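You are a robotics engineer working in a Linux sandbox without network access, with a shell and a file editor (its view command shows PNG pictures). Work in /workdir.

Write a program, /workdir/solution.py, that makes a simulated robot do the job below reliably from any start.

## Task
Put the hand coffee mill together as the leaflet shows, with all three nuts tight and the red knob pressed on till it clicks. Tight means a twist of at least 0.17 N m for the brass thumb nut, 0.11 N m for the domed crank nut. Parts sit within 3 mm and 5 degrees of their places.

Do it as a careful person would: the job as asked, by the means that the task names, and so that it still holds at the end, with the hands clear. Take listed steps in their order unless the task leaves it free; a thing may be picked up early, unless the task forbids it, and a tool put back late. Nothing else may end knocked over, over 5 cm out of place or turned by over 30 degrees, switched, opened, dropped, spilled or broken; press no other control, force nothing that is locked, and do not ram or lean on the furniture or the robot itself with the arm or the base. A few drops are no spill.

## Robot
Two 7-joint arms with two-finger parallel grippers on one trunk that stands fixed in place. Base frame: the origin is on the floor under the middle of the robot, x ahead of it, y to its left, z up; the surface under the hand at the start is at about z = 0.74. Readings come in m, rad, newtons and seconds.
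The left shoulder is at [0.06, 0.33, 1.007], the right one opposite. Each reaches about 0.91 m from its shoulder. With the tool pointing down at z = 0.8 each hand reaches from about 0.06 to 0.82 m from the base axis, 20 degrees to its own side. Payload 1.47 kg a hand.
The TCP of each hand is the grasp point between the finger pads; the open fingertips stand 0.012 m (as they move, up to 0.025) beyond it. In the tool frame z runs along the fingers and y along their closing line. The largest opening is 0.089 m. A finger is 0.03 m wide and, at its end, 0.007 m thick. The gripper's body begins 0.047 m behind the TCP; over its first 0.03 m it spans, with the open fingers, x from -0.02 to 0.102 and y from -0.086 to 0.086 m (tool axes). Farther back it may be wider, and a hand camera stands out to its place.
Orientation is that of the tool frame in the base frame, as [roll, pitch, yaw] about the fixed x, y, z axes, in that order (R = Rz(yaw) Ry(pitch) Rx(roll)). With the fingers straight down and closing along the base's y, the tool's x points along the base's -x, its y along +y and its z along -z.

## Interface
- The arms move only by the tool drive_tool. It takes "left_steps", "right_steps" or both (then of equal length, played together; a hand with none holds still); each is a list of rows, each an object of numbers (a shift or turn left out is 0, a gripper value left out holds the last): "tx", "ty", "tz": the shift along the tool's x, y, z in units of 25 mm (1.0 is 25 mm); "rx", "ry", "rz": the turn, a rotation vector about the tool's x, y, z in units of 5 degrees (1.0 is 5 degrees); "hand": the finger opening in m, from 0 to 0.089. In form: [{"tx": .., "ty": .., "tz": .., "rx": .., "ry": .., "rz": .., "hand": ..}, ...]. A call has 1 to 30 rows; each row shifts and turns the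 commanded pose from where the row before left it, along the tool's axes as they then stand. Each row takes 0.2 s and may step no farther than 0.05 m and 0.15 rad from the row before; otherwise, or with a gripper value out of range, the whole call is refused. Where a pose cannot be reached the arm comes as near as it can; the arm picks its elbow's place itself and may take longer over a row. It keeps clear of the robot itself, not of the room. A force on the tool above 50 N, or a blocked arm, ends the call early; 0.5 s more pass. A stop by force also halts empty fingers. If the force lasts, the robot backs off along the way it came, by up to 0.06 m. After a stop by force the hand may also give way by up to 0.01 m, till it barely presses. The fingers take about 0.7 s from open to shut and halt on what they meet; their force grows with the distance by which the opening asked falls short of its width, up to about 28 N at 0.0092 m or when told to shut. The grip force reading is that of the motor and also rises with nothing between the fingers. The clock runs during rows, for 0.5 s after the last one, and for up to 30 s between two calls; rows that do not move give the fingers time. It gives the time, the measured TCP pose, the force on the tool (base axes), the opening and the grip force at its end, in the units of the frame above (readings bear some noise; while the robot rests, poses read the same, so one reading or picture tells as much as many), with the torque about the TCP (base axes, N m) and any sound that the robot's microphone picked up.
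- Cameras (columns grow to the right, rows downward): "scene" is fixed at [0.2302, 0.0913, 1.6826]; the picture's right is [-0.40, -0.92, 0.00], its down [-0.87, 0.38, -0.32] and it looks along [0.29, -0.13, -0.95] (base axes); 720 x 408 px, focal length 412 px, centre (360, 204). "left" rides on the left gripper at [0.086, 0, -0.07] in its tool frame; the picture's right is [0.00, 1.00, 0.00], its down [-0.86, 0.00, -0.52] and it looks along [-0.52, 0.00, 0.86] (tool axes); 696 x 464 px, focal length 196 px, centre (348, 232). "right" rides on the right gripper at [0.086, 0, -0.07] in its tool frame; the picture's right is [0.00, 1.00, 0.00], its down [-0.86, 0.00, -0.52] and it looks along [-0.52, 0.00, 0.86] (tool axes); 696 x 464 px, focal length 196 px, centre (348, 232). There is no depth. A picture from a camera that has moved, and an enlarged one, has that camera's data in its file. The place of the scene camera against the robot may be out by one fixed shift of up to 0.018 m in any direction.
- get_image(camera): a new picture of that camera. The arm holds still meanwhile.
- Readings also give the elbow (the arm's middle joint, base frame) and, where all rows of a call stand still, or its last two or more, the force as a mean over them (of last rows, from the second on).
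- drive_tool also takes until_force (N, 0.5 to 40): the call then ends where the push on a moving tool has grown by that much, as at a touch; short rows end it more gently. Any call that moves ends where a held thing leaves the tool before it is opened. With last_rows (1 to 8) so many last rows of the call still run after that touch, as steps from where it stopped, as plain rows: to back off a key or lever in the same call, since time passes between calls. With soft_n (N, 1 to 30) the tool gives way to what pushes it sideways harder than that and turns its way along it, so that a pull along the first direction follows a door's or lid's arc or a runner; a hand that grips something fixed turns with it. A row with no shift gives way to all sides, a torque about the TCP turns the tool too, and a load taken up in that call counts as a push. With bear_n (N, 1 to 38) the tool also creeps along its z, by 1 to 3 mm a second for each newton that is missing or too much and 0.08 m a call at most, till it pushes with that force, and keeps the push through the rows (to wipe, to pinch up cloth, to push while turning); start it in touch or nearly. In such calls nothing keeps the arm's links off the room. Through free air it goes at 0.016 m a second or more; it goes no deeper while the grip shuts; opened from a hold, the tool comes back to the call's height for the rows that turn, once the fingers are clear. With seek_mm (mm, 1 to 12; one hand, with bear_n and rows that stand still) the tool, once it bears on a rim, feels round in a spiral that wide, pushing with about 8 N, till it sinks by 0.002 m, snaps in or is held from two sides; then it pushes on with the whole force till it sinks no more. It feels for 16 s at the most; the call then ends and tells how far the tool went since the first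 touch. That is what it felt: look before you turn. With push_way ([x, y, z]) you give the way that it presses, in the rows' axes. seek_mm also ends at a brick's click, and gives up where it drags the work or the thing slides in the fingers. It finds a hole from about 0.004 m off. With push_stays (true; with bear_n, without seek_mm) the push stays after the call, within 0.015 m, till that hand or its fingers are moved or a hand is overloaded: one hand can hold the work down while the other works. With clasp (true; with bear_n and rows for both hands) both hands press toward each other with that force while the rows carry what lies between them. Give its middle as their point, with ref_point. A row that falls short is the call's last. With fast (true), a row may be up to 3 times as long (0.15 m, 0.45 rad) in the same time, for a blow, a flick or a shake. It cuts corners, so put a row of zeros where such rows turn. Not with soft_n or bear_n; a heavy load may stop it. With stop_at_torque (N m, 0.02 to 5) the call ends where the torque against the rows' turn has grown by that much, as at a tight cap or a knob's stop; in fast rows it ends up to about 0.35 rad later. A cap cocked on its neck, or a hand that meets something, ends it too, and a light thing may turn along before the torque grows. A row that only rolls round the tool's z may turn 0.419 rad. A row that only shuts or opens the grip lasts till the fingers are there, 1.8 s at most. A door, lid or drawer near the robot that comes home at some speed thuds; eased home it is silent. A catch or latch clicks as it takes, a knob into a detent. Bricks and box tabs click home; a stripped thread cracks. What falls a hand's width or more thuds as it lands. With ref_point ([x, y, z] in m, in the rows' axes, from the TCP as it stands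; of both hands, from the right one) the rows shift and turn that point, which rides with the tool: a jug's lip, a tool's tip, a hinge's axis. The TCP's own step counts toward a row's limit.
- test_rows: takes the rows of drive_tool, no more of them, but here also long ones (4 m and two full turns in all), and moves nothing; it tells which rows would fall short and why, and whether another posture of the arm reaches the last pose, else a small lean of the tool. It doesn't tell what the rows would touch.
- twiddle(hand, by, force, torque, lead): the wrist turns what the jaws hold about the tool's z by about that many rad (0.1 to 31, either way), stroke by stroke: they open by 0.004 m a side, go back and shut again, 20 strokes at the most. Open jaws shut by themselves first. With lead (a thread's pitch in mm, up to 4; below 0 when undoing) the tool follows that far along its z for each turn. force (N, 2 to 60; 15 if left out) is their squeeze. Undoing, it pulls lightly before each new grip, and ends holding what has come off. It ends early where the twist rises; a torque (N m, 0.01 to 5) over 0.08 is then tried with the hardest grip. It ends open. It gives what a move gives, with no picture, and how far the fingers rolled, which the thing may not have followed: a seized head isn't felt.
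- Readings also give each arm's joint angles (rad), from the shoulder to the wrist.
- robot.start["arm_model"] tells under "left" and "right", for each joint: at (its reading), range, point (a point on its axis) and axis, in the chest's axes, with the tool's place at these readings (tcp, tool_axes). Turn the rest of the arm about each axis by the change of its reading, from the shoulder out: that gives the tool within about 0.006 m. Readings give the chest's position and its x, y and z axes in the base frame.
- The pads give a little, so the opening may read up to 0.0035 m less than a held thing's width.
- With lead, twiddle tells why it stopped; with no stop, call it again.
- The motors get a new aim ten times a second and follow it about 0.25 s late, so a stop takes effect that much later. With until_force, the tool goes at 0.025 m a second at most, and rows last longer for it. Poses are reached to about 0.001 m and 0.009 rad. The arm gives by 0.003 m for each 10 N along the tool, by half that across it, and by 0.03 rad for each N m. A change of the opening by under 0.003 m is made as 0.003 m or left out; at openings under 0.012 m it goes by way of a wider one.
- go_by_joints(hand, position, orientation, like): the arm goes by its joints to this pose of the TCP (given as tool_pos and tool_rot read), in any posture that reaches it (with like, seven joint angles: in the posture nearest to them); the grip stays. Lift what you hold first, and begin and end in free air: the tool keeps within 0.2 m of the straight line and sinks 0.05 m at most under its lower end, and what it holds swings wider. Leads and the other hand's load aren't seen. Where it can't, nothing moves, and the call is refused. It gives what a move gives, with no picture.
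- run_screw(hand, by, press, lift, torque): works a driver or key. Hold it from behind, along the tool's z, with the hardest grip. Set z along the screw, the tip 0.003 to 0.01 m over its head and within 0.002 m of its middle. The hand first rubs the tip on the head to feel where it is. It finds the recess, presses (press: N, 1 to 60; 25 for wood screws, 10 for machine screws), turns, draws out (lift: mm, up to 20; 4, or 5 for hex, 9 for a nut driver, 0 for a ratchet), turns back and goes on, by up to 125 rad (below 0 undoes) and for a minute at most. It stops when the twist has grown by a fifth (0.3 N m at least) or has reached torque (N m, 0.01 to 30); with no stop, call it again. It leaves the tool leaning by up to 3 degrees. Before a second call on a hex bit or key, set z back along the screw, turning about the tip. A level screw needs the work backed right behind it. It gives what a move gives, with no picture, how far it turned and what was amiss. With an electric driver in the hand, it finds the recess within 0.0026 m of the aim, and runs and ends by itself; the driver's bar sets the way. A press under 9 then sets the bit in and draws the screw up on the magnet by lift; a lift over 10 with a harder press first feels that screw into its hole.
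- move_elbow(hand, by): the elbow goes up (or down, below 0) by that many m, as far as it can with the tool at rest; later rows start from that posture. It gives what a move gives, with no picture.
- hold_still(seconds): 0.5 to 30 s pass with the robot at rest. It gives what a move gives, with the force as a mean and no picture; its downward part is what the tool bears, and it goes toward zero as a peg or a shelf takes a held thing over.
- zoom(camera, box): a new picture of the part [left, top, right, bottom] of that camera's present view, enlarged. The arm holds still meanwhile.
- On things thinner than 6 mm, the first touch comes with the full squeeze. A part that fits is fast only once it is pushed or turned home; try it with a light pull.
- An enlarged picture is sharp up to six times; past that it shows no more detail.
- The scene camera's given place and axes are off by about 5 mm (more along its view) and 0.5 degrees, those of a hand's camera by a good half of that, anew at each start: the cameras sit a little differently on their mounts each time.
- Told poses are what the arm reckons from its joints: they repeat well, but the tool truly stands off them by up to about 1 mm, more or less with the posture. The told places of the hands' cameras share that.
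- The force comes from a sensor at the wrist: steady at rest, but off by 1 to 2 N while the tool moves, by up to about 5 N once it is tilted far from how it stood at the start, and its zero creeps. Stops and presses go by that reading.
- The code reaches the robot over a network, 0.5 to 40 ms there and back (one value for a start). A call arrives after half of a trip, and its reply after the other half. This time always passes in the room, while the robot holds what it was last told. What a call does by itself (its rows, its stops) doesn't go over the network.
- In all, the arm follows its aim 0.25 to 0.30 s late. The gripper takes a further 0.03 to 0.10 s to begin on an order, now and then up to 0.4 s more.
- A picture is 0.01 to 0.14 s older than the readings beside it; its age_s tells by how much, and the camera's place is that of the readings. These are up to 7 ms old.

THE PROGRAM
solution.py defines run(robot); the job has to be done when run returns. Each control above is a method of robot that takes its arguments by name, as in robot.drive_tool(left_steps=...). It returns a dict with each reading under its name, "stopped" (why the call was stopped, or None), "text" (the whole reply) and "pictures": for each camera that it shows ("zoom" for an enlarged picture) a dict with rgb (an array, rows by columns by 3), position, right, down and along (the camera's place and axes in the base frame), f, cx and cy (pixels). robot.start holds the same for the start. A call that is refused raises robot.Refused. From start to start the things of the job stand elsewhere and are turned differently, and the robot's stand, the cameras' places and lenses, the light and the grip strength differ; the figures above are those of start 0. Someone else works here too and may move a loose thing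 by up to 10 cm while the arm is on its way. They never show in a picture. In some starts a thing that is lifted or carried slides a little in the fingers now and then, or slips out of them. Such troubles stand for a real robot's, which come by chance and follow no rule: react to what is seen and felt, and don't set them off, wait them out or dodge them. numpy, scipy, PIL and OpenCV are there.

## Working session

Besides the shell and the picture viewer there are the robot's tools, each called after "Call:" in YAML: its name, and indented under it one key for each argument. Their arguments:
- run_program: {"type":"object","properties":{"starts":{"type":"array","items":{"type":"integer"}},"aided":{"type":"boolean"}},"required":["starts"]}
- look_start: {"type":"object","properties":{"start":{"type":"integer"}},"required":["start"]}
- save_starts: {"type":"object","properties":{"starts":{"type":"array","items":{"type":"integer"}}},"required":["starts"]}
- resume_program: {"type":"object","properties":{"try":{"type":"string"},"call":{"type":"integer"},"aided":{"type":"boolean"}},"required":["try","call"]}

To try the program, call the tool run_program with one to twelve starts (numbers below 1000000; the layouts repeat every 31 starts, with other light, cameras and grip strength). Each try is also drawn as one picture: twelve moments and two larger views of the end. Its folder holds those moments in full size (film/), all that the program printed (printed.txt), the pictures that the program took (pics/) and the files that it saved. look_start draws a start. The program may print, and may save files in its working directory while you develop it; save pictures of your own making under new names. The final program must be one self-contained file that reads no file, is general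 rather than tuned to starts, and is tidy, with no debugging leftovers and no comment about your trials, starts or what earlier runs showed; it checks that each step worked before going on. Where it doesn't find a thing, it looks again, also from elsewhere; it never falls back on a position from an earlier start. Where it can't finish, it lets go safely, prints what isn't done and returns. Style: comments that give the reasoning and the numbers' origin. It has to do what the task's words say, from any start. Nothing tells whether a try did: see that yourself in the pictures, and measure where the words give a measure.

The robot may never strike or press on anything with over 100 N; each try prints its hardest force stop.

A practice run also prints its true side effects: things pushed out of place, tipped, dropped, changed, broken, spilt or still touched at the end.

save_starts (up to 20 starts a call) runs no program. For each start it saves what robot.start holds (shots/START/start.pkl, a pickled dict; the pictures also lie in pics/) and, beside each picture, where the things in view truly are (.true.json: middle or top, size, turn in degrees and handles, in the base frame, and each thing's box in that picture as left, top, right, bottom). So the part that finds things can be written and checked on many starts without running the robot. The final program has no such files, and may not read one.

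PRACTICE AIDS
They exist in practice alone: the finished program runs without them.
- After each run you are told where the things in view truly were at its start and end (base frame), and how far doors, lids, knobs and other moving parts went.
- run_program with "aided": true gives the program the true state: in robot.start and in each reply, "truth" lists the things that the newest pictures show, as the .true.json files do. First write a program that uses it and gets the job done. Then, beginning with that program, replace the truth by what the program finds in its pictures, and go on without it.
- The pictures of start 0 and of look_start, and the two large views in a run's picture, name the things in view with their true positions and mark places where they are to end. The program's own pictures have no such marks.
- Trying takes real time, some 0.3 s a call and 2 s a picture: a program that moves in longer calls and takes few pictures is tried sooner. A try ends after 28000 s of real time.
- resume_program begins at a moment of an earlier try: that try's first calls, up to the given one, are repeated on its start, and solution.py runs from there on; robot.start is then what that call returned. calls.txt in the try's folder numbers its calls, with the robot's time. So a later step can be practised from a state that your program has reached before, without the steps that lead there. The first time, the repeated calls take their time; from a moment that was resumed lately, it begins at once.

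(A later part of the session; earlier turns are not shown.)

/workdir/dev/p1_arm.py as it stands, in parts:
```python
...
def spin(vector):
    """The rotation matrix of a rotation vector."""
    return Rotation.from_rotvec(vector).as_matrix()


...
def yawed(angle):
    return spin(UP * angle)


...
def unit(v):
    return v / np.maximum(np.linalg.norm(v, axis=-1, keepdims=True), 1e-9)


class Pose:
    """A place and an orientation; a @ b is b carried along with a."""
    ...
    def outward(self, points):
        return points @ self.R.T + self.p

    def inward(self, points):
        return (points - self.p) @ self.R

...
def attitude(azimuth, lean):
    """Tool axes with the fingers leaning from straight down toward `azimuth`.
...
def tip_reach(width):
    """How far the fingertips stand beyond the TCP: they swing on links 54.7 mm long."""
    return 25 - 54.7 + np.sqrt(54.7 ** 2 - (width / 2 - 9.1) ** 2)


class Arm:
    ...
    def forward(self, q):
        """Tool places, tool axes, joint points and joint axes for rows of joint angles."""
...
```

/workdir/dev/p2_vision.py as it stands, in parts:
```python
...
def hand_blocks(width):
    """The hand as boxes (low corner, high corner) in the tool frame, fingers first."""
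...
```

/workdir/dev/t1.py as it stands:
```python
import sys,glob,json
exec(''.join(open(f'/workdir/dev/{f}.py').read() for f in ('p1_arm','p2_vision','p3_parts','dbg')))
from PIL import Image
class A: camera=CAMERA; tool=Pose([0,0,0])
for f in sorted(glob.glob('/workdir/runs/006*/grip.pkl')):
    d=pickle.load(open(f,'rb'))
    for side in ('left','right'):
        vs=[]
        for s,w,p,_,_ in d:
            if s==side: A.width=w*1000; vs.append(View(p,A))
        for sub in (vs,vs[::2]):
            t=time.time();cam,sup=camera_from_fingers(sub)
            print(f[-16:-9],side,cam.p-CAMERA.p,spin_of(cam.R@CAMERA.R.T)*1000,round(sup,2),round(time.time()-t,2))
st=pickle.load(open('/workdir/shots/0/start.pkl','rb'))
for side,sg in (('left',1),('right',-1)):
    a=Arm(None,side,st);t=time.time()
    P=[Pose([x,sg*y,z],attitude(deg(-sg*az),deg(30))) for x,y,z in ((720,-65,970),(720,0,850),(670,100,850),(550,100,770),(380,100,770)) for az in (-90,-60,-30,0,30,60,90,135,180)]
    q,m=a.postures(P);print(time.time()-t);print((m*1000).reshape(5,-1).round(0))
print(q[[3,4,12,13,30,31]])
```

View /tmp/m1.png

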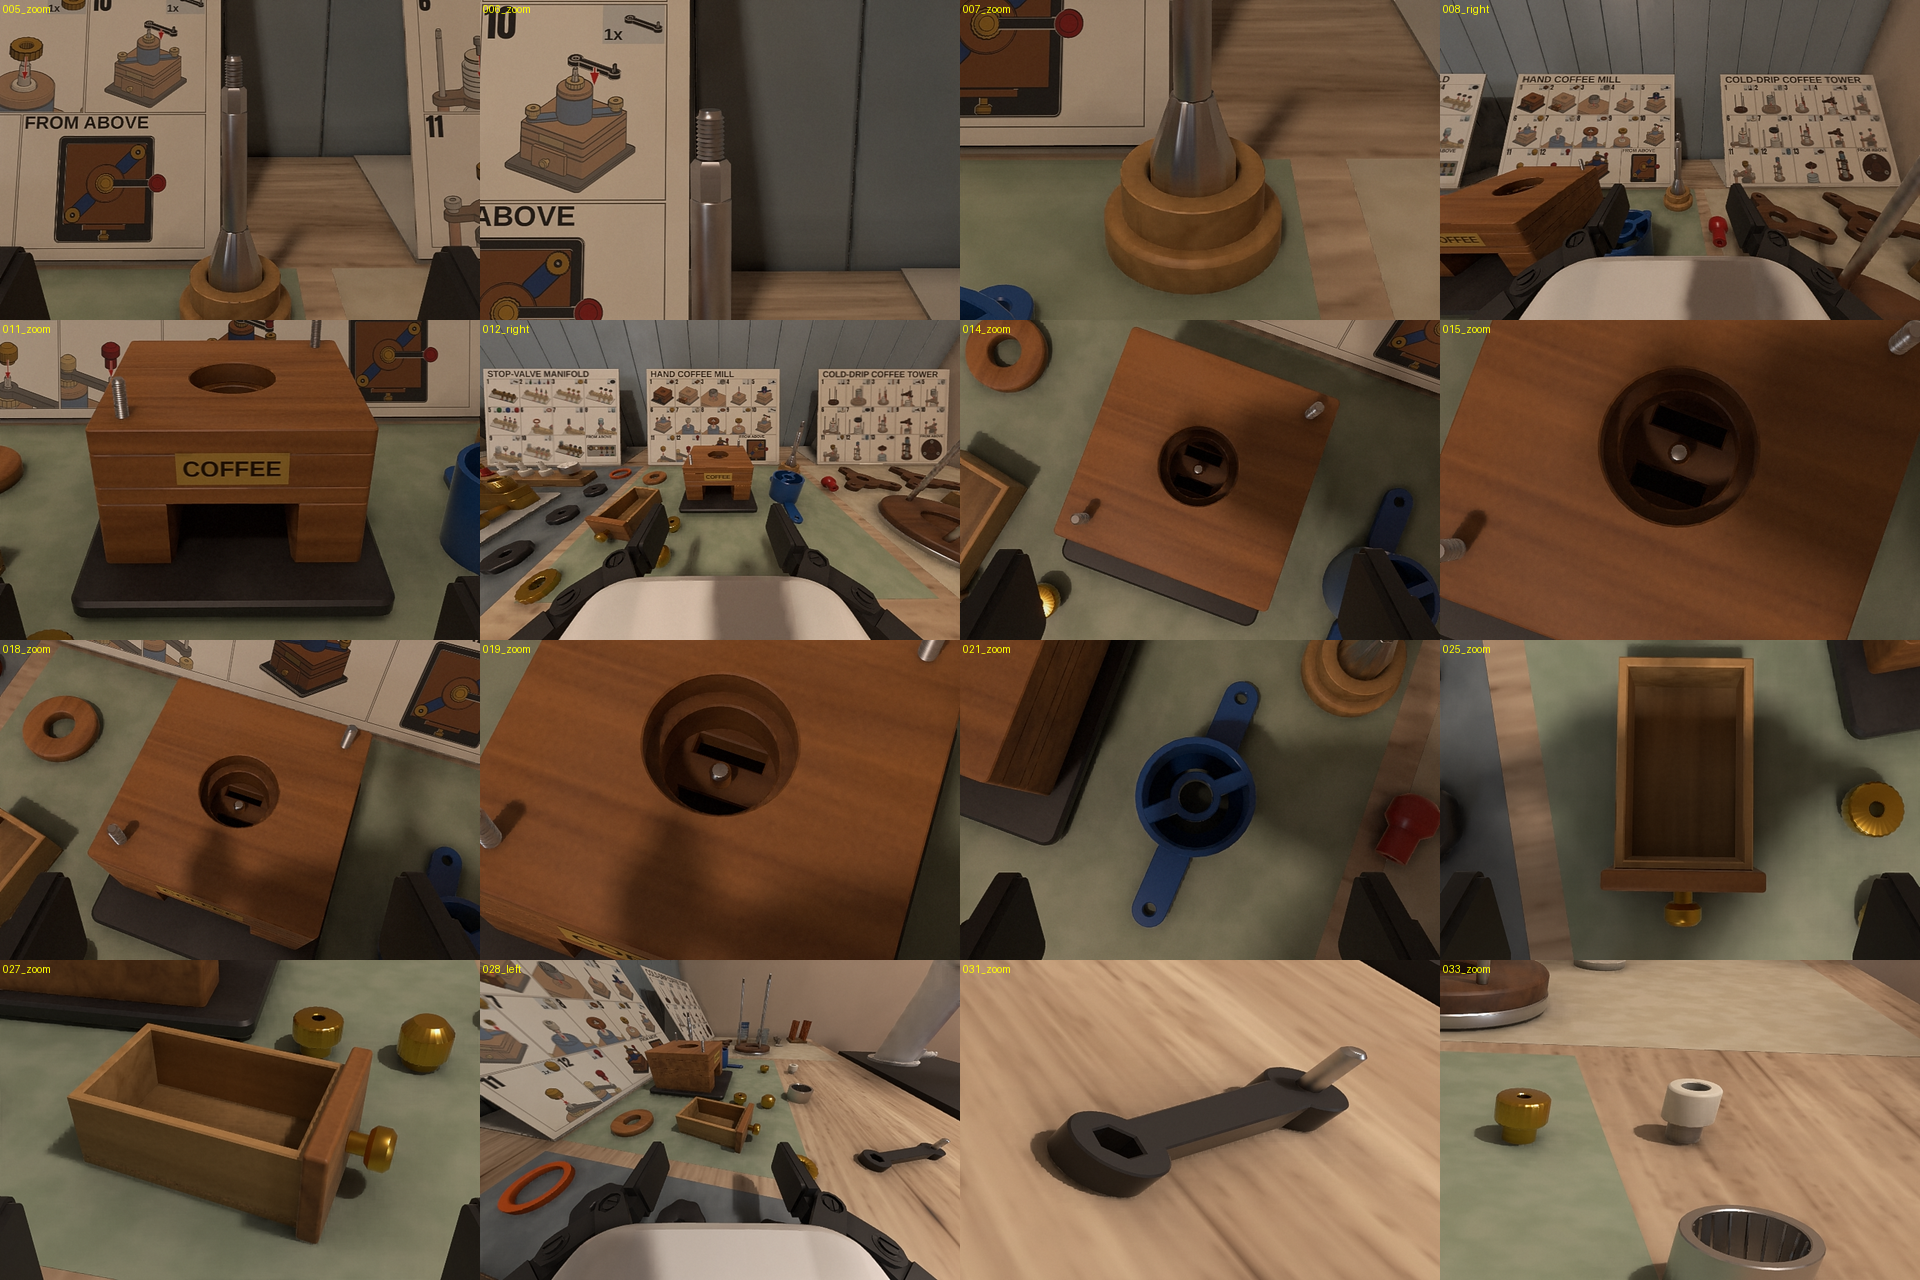

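```bash
cd /workdir && cat > dev/lay.py <<'E'
import json,glob,numpy as np
K={'grounds drawer':'Dr','ring burr':'Ri','burr spindle':'Sp','bean hopper':'Ho','white bearing bush':'Bu','wooden hopper cover':'Cv','brass spacer collar':'Cl','crank arm':'Cr','brass thumb nut':'Tn','domed crank nut':'Dn','red crank knob':'Kn'}
def things(s):
    T={}
    for c in ('scene','left','right'):
        for t in json.load(open(f'/workdir/shots/{s}/pics/000_{c}.true.json'))['things']:
            T[(t['name'],tuple(t['centre']))]=t
    return list(T.values())
def boxpos(T):
    box=[t for t in T if t['name']=='coffee mill box']
    if box: return np.array(box[0]['centre'][:2])*1000+[10,0]
    hw=sorted([t['centre'][:2] for t in T if t['name']=='black handwheel'])
    if len(hw)==3: return np.array(hw[0])*1000-[-172,283]
    sp=[t for t in T if t['name']=='burr spindle'][0]
    return np.array(sp['centre'][:2])*1000-[73,-205]
if __name__=='__main__':
  for s in range(16):
    T=things(s); b=boxpos(T)
    out=[]
    for t in T:
        p=np.array(t['centre'][:2])*1000-b
        k=K.get(t['name'])
        if k: out.append(f"{k}({p[0]:.0f},{p[1]:.0f}"+(f",{t['yaw']:.0f}" if k in('Dr','Cr','Kn','Ho') else '')+")")
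    print(s,b,' '.join(out))
E
python3 dev/lay.py; python3 -c "
import pickle
st=pickle.load(open('shots/0/start.pkl','rb'))
print(st.keys()); print(st['arm_model'])"
```

```text
0 [670. -35.] Dr(-105,156,-101) Ri(-240,32) Sp(73,-205) Ho(-38,-144,-48) Bu(-256,-117) Cv(36,169) Cl(-206,204) Cr(-327,163,-159) Tn(-126,74) Tn(-179,-108) Dn(-177,76) Kn(-11,-264,169)
1 [720.  15.] Dr(-85,182,-52) Ri(-162,-36) Sp(74,-204) Ho(-32,-135,-45) Bu(15,-266) Cv(30,141) Cl(-202,183) Cr(-204,-129,172) Tn(-163,80) Tn(-276,89) Dn(-292,-154) Kn(-175,-247,80)
2 [670. -35.] Dr(-216,160,-28) Ri(-19,-262) Sp(73,-205) Ho(-32,-135,-45) Bu(-62,159) Cv(24,187) Cl(-269,-102) Cr(-174,4,-85) Tn(-218,-160) Tn(-267,35) Dn(-153,-109) Kn(-229,-36,-56)
3 [670.  65.] Dr(-120,154,-12) Ri(-166,-115) Sp(73,-205) Ho(-32,-135,-45) Bu(-266,-128) Cv(37,132) Cl(2,201) Cr(-202,48,-84) Tn(-256,-28) Tn(-298,79) Dn(-209,-54) Kn(-334,-168,156)
4 [720.  65.] Dr(-118,154,-23) Ri(-225,-241) Sp(73,-205) Ho(-38,-142,-50) Bu(-253,-23) Cv(43,147) Cl(-210,46) Cr(-266,127,38) Tn(-366,120) Tn(-247,-96) Dn(26,-276) Kn(-200,-162,95)
5 [599. -79.] Dr(-13,199,-90) Ri(256,-218) Sp(73,-205) Ho(19,-94,-63) Bu(-112,19) Cv(118,189) Cl(-124,-189) Cr(19,269,5) Tn(-187,104) Tn(-138,206) Dn(-221,-196) Kn(-103,124,156)
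6 [670. -85.] Dr(-53,137,-93) Ri(-305,-82) Sp(73,-205) Ho(-32,-135,-45) Bu(-253,-145) Cv(52,182) Cl(-244,8) Cr(-152,116,80) Tn(-238,90) Tn(-248,151) Dn(-163,-49) Kn(-157,-189,39)
7 [ 720. -135.] Dr(-95,188,-101) Ri(-170,-126) Sp(73,-205) Ho(-66,-153,-35) Bu(179,-259) Cv(38,159) Cl(-216,-37) Cr(-157,53,-41) Tn(-243,-128) Tn(-193,192) Dn(-293,-30) Kn(-242,-238,116)
8 [670. -35.] Dr(-232,186,82) Ri(-235,-248) Sp(73,-205) Ho(-32,-135,-45) Bu(-160,-106) Cv(47,134) Cl(-38,139) Cr(-173,91,-16) Tn(-323,-92) Tn(-171,-50) Dn(-12,-263) Kn(-235,-50,-69)
9 [643. -74.] Dr(-22,201,73) Ri(-80,-173) Sp(73,-205) Ho(-5,-96,-45) Bu(-244,-98) Cv(89,218) Cl(-118,233) Cr(-224,228,144) Tn(-138,160) Tn(-174,-32) Dn(-253,-196) Kn(-163,52,172)
10 [715. -32.] Dr(5,216,176) Ri(-132,-145) Sp(73,-205) Ho(-27,-88,-45) Bu(-38,-202) Cv(-154,248) Cl(-282,22) Cr(-174,132,-78) Tn(-159,-65) Tn(-124,35) Dn(-188,-158) Kn(-276,142,144)
11 [720. -35.] Dr(-59,184,-53) Ri(-270,40) Sp(90,-243) Ho(-32,-135,-45) Bu(-150,-244) Cv(68,179) Cl(-146,30) Cr(-238,-77,-71) Tn(-209,115) Tn(-199,173) Dn(-243,192) Kn(-185,-188,91)
12 [720. -35.] Dr(-96,150,-78) Ri(-8,-266) Sp(73,-205) Ho(-32,-135,-45) Bu(-266,-98) Cv(19,130) Cl(-198,-213) Cr(-324,61,40) Tn(-216,-32) Tn(-263,167) Dn(-259,-205) Kn(-197,145,-91)
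13 [670. -35.] Dr(-125,178,137) Ri(-167,-144) Sp(72,-252) Ho(-32,-135,-45) Bu(-153,-207) Cv(56,134) Cl(-173,-25) Cr(-275,-38,-118) Tn(-17,217) Tn(-291,241) Dn(-224,-227) Kn(-272,128,155)
14 [720. -35.] Dr(-109,158,-134) Ri(-303,-75) Sp(73,-205) Ho(-32,-135,-45) Bu(-203,-48) Cv(-226,214) Cl(33,163) Cr(-266,47,141) Tn(12,216) Tn(-137,42) Dn(-148,-238) Kn(-202,-117,175)
15 [670.  65.] Dr(-33,174,10) Ri(-281,-142) Sp(74,-226) Ho(-40,-175,-16) Bu(-271,-41) Cv(75,203) Cl(91,-115) Cr(-242,161,-173) Tn(-167,-91) Tn(-169,38) Dn(-144,103) Kn(-204,100,45)
dict_keys(['stopped', 'text', 'clock', 'left_tool_pos', 'left_tool_rot', 'left_contact_force', 'left_moment', 'left_width', 'left_gripper_force', 'left_joint angles', 'left_elbow', 'right_tool_pos', 'right_tool_rot', 'right_contact_force', 'right_moment', 'right_width', 'right_gripper_force', 'right_joint angles', 'right_elbow', 'chest position', 'chest axes', 'pictures', 'arm_model'])
{'left': {'at': [0.70686, -0.19199, -0.22637, 2.03505, -0.04625, 1.29294, -2.64173], 'range': [[-3.05433, 3.05433], [-2.02458, 2.05949], [-3.05433, 3.05433], [-0.05236, 3.15905], [-3.05433, 3.05433], [-1.65806, 3.10669], [-3.05433, 3.05433]], 'point': [[0.06, 0.33, 0.0], [0.06, 0.33, 0.0], [0.0175, 0.3663, 0.2876], [0.0633, 0.3427, 0.2974], [0.3732, 0.1786, 0.2783], [0.3732, 0.1786, 0.2783], [0.4402, 0.1424, 0.1814]], 'axis': [[0.0, 0.0, -1.0], [0.6495, 0.7604, 0.0], [0.1451, -0.124, -0.9816], [0.4654, 0.8841, -0.0428], [-0.8457, 0.4584, 0.2731], [0.4769, 0.8789, 0.0016], [-0.0018, -0.0008, 1.0]], 'slides': [False, False, False, False, False, False, False], 'tcp': [0.4404, 0.1426, 0.0316], 'tool_axes': [[-1.0, -0.0028, -0.0018], [-0.0028, 1.0, 0.0008], [0.0018, 0.0008, -1.0]]}, 'right': {'at': [1.13481, -0.50265, -0.44104, 2.01987, -0.20682, 1.57935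, -2.40245], 'range': [[-3.05433, 3.05433], [-2.02458, 2.05949], [-3.05433, 3.05433], [-0.05236, 3.15905], [-3.05433, 3.05433], [-1.65806, 3.10669], [-3.05433, 3.05433]], 'point': [[0.06, -0.33, 0.0], [0.06, -0.33, 0.0], [0.0004, -0.4579, 0.2568], [0.0383, -0.4297, 0.2796], [0.3013, -0.2112, 0.3596], [0.3013, -0.2112, 0.3596], [0.3576, -0.1597, 0.2628]], 'axis': [[0.0, 0.0, 1.0], [-0.9064, 0.4224, 0.0], [-0.2035, -0.4366, 0.8763], [-0.6616, 0.7211, 0.2057], [0.7385, 0.6742, 0.012], [-0.6742, 0.7385, 0.0004], [0.0022, 0.0026, -1.0]], 'slides': [False, False, False, False, False, False, False], 'tcp': [0.358, -0.1593, 0.113], 'tool_axes': [[-1.0, -0.0007, -0.0022], [-0.0007, 1.0, 0.0026], [0.0022, 0.0026, -1.0]]}}
```

```bash
cd /workdir && cat > dev/p4_room.py <<'E'


# ---------------------------------------------------------------- room for the hands

class Solid:
    """Room to keep out of: a box between two corners, or the upright cylinder that fills it."""

    def __init__(self, low, high, rounded=False, frame=Pose([0, 0, 0])):
        self.low, self.high, self.rounded = np.array(low, float), np.array(high, float), rounded
        self.half, self.pose = (self.high - self.low) / 2, frame @ Pose((self.high + self.low) / 2)

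    def at(self, frame):
        return Solid(self.low, self.high, self.rounded, frame)

    def distance(self, points):
        d = np.abs(self.pose.inward(points))
        if self.rounded:
            d = np.stack([np.hypot(d[..., 0], d[..., 1]), d[..., 2]], -1) - self.half[1:]
        else:
            d = d - self.half
        return np.linalg.norm(d.clip(0), axis=-1) + d.max(-1).clip(None, 0)

    def skin(self, spacing=10):
        """Points all over the surface."""
        ticks = [np.linspace(-h, h, int(2 * h / spacing) + 2) for h in self.half]
        points = np.stack(np.meshgrid(*ticks), -1).reshape(-1, 3)
        points = points[(np.abs(points) > self.half - 1e-6).any(1)]
        if self.rounded:
            points[:, :2] = unit(points[:, :2]) * np.abs(points[:, :2]).max(1, keepdims=True)
        return self.pose.outward(points)


def post(radius, top, x=0.0, y=0.0):
    return Solid((x - radius, y - radius, 0), (x + radius, y + radius, top), rounded=True)


# The fittings of the workplace, in the mill's frame.
LEAFLETS = Pose([115, 0, 0], spin([0, deg(31), 0]))       # they lean back from a line behind the mill
FITTINGS = [*[Solid((0, a, 0), (150, b, 310), frame=LEAFLETS) for a, b in ((-800, -326), (-237, 187), (300, 760))],
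            post(78, 28, -140, -360),                                                   # tower stand
            *[post(10, 235, x, y) for x, y in ((-85, -365), (-170, -315), (-170, -412))],   # and its rods
            post(72, 14, 10, -380), Solid((-230, -800, 0), (110, -450, 130)),           # its loose parts
            *[post(23, 13, x, 283) for x in (-172, -96, -20)], post(28, 10, 62, 277),   # valve handwheels, seal
            Solid((-230, 325, 0), (110, 760, 65))]                                      # valve manifold
MILL_HULL = [Solid((-94, -76, 0), (74, 76, PLATE)), Solid((-63, -63, 0), (63, 63, LID)),
             *[post(3, STUD_TOP, x, y) for x, y, _ in STUDS]]
CAMERA_HULL = Solid((31, -25, -100), (103, 25, -47))


def hand_points(width):
    """Points on the hand, and the margin that each needs: least at the tips, which are known best."""
    points = np.vstack([Solid(*block).skin() for block in hand_blocks(width)] + [CAMERA_HULL.skin()])
    return points, np.interp(points[:, 2], [-90, -47, 5], [8, 3, 0])


def link_points(arm, q):
    """Middles of balls of radius LINK along the arm, for rows of joint angles."""
    p, R, joints, _ = arm.forward(q)
    chain = np.concatenate([joints[:, [1, 2, 3, 4, 6]], (p - 175 * R[:, :, 2])[:, None]], 1)
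    share = np.linspace(0, 1, 7)[:, None]
    return (chain[:, :-1, None] * (1 - share) + chain[:, 1:, None] * share).reshape(len(q), -1, 3)


LINK = 58.0


def clearance(arm, q, width, solids, other, load=None):
    """How far the arm, its hand and its load (points in the tool frame) stay from everything.

    The bench counts only where it is touched, since the fingertips work just above it.
    """
    p, R, _, _ = arm.forward(q)
    points, margins = hand_points(width)
    if load is not None:
        points, margins = np.vstack([points, load]), np.r_[margins, np.zeros(len(load))]
    hand, links = points @ R.transpose(0, 2, 1) + p[:, None], link_points(arm, q)
    low = np.minimum((hand[..., 2] - margins).min(1), links[..., 2].min(1) - LINK) - BENCH
    room = np.where(low < -0.5, low, 60.0)
    for solid in solids:
        room = np.minimum(room, solid.distance(links).min(1) - LINK)
        near = solid.distance(p - 50 * R[:, :, 2]) < 190
        if near.any():
            room[near] = np.minimum(room[near], (solid.distance(hand[near]) - margins).min(1))
    # The other arm and its hand, as balls.
    balls = np.vstack([link_points(other, other.q[None])[0], other.tool.outward(hand_points(other.width)[0][::150])])
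    mine = np.concatenate([links, hand[:, ::150]], 1)
    return np.minimum(room, np.linalg.norm(mine[:, :, None] - balls, axis=-1).min((1, 2)) - 2 * LINK)


# ---------------------------------------------------------------- kinds of parts and how they are held

class Kind:
    """A kind of part: its shape, the room that it takes, and how the fingers may hold it.

    They close to `width` on the upright line through `spot`, and their tips reach down to the
    height `floor`, all in the part's frame. `bearings` are the directions that the tool may
    have there, and `folds` is the number of turned positions that look and serve alike.
    """

    def __init__(self, name, shape, hull, width, floor, spot=(0, 0), bite=(-5, 5), bearings=(0,), folds=24):
        self.name, self.shape, self.hull, self.width, self.floor = name, shape, hull, width, floor
        self.spot, self.bite, self.bearings, self.folds = spot, bite, deg(bearings), folds
        self.skin = np.vstack([solid.skin() for solid in hull])
        self.height = self.skin[:, 2].max()
        self.opening = width + 10

    def hold(self, bearing, lean):
        """The tool's pose in the part's frame. The line runs `bite` = (across, back) from the pad's tip."""
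        R, tip = attitude(bearing, lean), tip_reach(self.width)
        p = np.array([*self.spot, 0]) - R @ [self.bite[0], 0, tip - self.bite[1]]
        p[2] = self.floor - min((R @ [x, 0, tip + 1])[2] for x in (-15.5, 15.5))
        return Pose(p, R)

    def alike(self, pose):
        """The poses that look the same; of a lying part only those that keep the closing line level."""
        folds = self.folds if abs(pose.R[2, 2]) > 0.7 else min(self.folds, 2)
        return [pose @ Pose([0, 0, 0], yawed(2 * np.pi * k / folds)) for k in range(folds)]


# Floors: 1.5 clears the bench; ring and bush sink into their seats by 12 and 8.5; the spindle is
# held by its shaft, and the hopper above the studs that come up through its ears.
drawer = Kind("drawer", DRAWER, [Solid((0, -28, 0), (TRAY, 28, TRAY_HIGH)), Solid((-8, -33, 0), (0, 33, 39)),
                                 Solid((-26, -8, 11), (-8, 8, 28))],
              55, 6, spot=(24, 0), bite=(0, 8), bearings=(0, 180), folds=1)
ring = Kind("ring burr", RING, [post(22, 24)], 44, 13.5)
spindle = Kind("spindle", SPINDLE, [post(14, 42), post(6, 128)], 12, 58, bite=(3, 8))
hopper = Kind("hopper", HOPPER, [post(29, 50), Solid((-81, -10, 0), (81, 10, EAR))],
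              58, 27, bite=(0, 6), bearings=range(0, 180, 15), folds=2)
thumb_nut = Kind("thumb nut", THUMB_NUT, [post(12.1, 19)], 24.2, 4)
bush = Kind("bush", BUSH, [post(12, 23)], 24, 10)
cover = Kind("cover", COVER, [post(30, 11)], 60, 1.5)
collar = Kind("collar", COLLAR, [post(16, 10)], 31.6, 1.5)
crank = Kind("crank", CRANK, [post(12.4, 10), Solid((0, -6, 0), (CRANK_LENGTH, 6, 10)),
                              post(11.3, 10, CRANK_LENGTH), post(3, 27, CRANK_LENGTH)],
             24.8, 1.5, bearings=(-30, -15, 0, 15, 30, 150, 165, 180, 195, 210), folds=1)
domed_nut = Kind("domed nut", DOMED_NUT, [post(12.1, 23)], 24.2, 3)
knob = Kind("knob", KNOB, [post(14, 38)], 28, 14)


class Part:
    def __init__(self, kind, pose):
        self.kind, self.pose, self.fitted = kind, pose, False

    def solids(self):
        return [solid.at(self.pose) for solid in self.kind.hull]
E
python3 - <<'E'
import pickle,numpy as np
for s in range(16):
    st=pickle.load(open(f'/workdir/shots/{s}/start.pkl','rb'))
    p=st['pictures']['scene']
    print(s,np.round(p['position'],2),np.round(p['along'],2),round(p['f']),round(st['pictures']['left']['f']),round(st['pictures']['right']['f']),st['left_tool_pos'],st['right_tool_pos'],st['chest position'])
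E
```

```text
0 [0.23 0.09 1.68] [ 0.29 -0.13 -0.95] 412 196 196 [0.4404, 0.1427, 1.0387] [0.3579, -0.1593, 1.1201] [0.0001, -0.0, 1.0069]
1 [ 0.4 -0.3  1.7] [ 0.16  0.36 -0.92] 560 196 196 [0.4209, 0.1936, 1.0682] [0.3756, -0.1118, 1.1067] [0.0, -0.0, 1.0071]
2 [0.39 0.05 1.75] [ 0.12 -0.17 -0.98] 489 196 196 [0.3821, 0.086, 1.0739] [0.4069, -0.2205, 1.0411] [-0.0, -0.0, 1.007]
3 [0.21 0.05 1.73] [ 0.28  0.01 -0.96] 409 196 196 [0.4127, 0.339, 1.0422] [0.4436, -0.1311, 1.0317] [-0.0001, -0.0001, 1.007]
4 [0.28 0.13 1.71] [ 0.31 -0.08 -0.95] 462 196 196 [0.394, 0.2442, 1.0448] [0.3767, -0.1058, 1.1125] [0.0002, -0.0, 1.0072]
5 [ 0.28 -0.03  1.79] [ 0.21 -0.06 -0.98] 451 196 196 [0.372, 0.1223, 1.1202] [0.448, -0.2914, 1.029] [-0.0, -0.0002, 1.0069]
6 [0.26 0.05 1.71] [ 0.25 -0.09 -0.96] 398 196 196 [0.4502, 0.1082, 1.0154] [0.3874, -0.2521, 1.1146] [0.0001, -0.0001, 1.0072]
7 [ 0.32 -0.01  1.76] [ 0.24 -0.1  -0.96] 452 196 196 [0.4547, 0.0859, 1.0435] [0.4591, -0.2412, 1.0188] [0.0001, -0.0002, 1.0069]
8 [0.37 0.12 1.72] [ 0.25 -0.21 -0.95] 560 196 196 [0.3752, 0.1141, 1.0664] [0.4361, -0.1575, 1.0535] [-0.0001, -0.0, 1.0069]
9 [ 0.37 -0.2   1.71] [ 0.17  0.22 -0.96] 494 196 196 [0.3667, 0.1383, 1.0927] [0.3686, -0.1322, 1.1077] [-0.0001, 0.0, 1.0068]
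10 [ 0.4  -0.08  1.76] [ 0.16  0.04 -0.99] 384 196 196 [0.3545, 0.1657, 1.1134] [0.4231, -0.1874, 1.0689] [0.0001, 0.0002, 1.007]
11 [ 0.41 -0.1   1.73] [ 0.23  0.1  -0.97] 524 196 196 [0.3488, 0.1782, 1.1042] [0.4321, -0.1655, 1.0191] [-0.0002, 0.0001, 1.0068]
12 [ 0.43 -0.06  1.76] [ 0.1  0.  -1. ] 419 196 196 [0.4212, 0.1917, 1.0124] [0.3412, -0.1923, 1.1221] [0.0, -0.0002, 1.0069]
13 [ 0.35 -0.11  1.77] [ 0.15  0.17 -0.97] 548 196 196 [0.3417, 0.1915, 1.1215] [0.3708, -0.1252, 1.0976] [-0.0, -0.0001, 1.007]
14 [0.46 0.13 1.67] [ 0.18 -0.17 -0.97] 454 196 196 [0.4079, 0.2199, 1.0533] [0.4206, -0.1939, 1.0328] [-0.0001, -0.0, 1.007]
15 [0.38 0.07 1.72] [ 0.18 -0.01 -0.98] 460 196 196 [0.3899, 0.2498, 1.0621] [0.363, -0.1471, 1.1095] [-0.0001, 0.0001, 1.007]
```

```bash
cd /workdir && python3 dev/t1.py | tail -32; cat runs/007_start0/log.txt | head -20; cat runs/007_start0/calls.txt | head -8
```

```text
start31 left [-2.03 -1.13  2.01] [0.36 1.29 2.56] 0.72 2.06
start31 left [-1.97 -1.05  2.03] [0.51 0.63 3.31] 0.76 0.52
start31 right [-5.38  1.11  0.89] [ 5.28  9.12 -1.21] 0.56 1.23
start31 right [-4.49  0.8   1.81] [ 3.31 -2.19 -2.86] 0.62 0.55
start33 left [-5.76  3.11  5.75] [-6.55 15.13  1.24] 0.62 1.49
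start33 left [-5.81  3.16  5.71] [-6.48 16.22  1.88] 0.68 0.59
start33 right [3.56 0.38 2.91] [-1.02 26.85 -3.58] 0.62 1.01
start33 right [3.56 0.35 2.85] [-1.14 27.59 -3.71] 0.62 0.51
start34 left [ 0.34  0.18 -0.23] [-1.25 -0.49 -2.65] 0.67 0.75
start34 left [ 0.31  0.19 -0.23] [-1.24 -0.29 -2.51] 0.75 0.52
start34 right [ 2.2   0.88 -5.44] [ 0.41  5.86 -4.16] 0.65 0.75
start34 right [ 3.17  0.73 -4.17] [-0.32 -7.12 -5.18] 0.77 0.54
0.09025859832763672
[[  0.   0.   0.  63.  78.  65.   0.   0.   0.]
 [  0.   0.  70.  93. 106.  90.  59.   0.   0.]
 [ 39.  88. 103.  80.  76.  95.  97.  25.   0.]
 [103. 115.  89.  56.  55.  85. 102. 106.  79.]
 [132. 125.  86.  52.  51.  33.  72. 128. 128.]]
0.08958268165588379
[[  0.   0.   0.  63.  78.  65.   0.   0.   0.]
 [  0.   0.  70.  93. 106.  90.  59.   0.   0.]
 [ 38.  88. 103.  80.  76.  95.  97.  26.   0.]
 [102. 115.  89.  57.  55.  85. 102. 106.  79.]
 [131. 125.  87.  52.  50.  33.  71. 127. 128.]]
[[ 0.62  0.8  -0.02  1.04 -0.36  0.89  0.78]
 [ 0.55  0.72 -0.01  1.21 -0.01  0.69  0.02]
 [ 0.59  0.78 -0.11  1.44 -0.37  0.5   0.81]
 [ 0.41  0.74  0.06  1.53 -0.    0.35 -0.08]
 [ 1.2   0.58 -0.59  2.3   0.63 -0.07  0.11]
 [ 0.3   0.45  0.1   2.38 -0.15 -0.21  0.  ]]
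left [0.35 0.4  1.05] [-0.3  -0.93 -0.01  2.63  0.11  1.11 -0.34] 0.0 None
right [ 0.42 -0.15  1.  ] [ 0.54 -0.47  0.    2.49 -0.24  0.83  0.68] 0.0 None
right [ 0.603 -0.24   0.844] [-1.59 -2.02  2.13  2.32  0.95 -0.94  1.38] 0.0 None
right [ 0.468 -0.035  0.839] [-0.45  1.6   1.08  2.55  2.87  2.14  1.86] 0.0 None
right [ 0.618 -0.05   0.943] [ 0.46  0.23 -0.    2.08 -0.28  0.23  0.36] 0.0 None
right [ 0.584 -0.063  0.921] [ 0.61  0.27 -0.    2.41  0.43 -0.53 -0.23] 0.0 None
right [ 0.59  -0.194  0.883] [ 0.33  0.15  0.02  2.38  0.72  0.   -0.73] 0.0 None
right [ 0.35 -0.35  1.05] [-0.09 -0.98 -0.    2.65  0.03  1.12 -0.1 ] 0.0 None
left [0.522 0.129 0.853] [-1.7  -0.24  2.03  2.54 -0.64 -0.13  0.9 ] 0.0 None
left [0.548 0.219 0.787] [-0.28  0.8   0.    1.99  1.44  1.52 -2.79] 0.0 None
left [0.321 0.189 0.764] [-0.46  1.09 -0.06  2.65 -1.56 -1.32 -0.62] 0.0 stopped (left hand): the force on the tool passed its limit at 50 N (the readings are from after the stop); the commanded pose is now the measured one
left [ 0.379 -0.056  0.75 ] [ 0.91  0.99 -0.26  2.41  2.68  2.06 -3.05] 0.0001 stopped (left hand): the force on the tool passed its limit at 50 N (the readings are from after the stop); the commanded pose is now the measured one
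1 3.5 s go_by_joints
2 7.7 s go_by_joints
3 12.0 s go_by_joints
4 12.0 s zoom
5 12.1 s zoom
6 12.1 s zoom
7 12.2 s get_image
8 13.8 s go_by_joints
```

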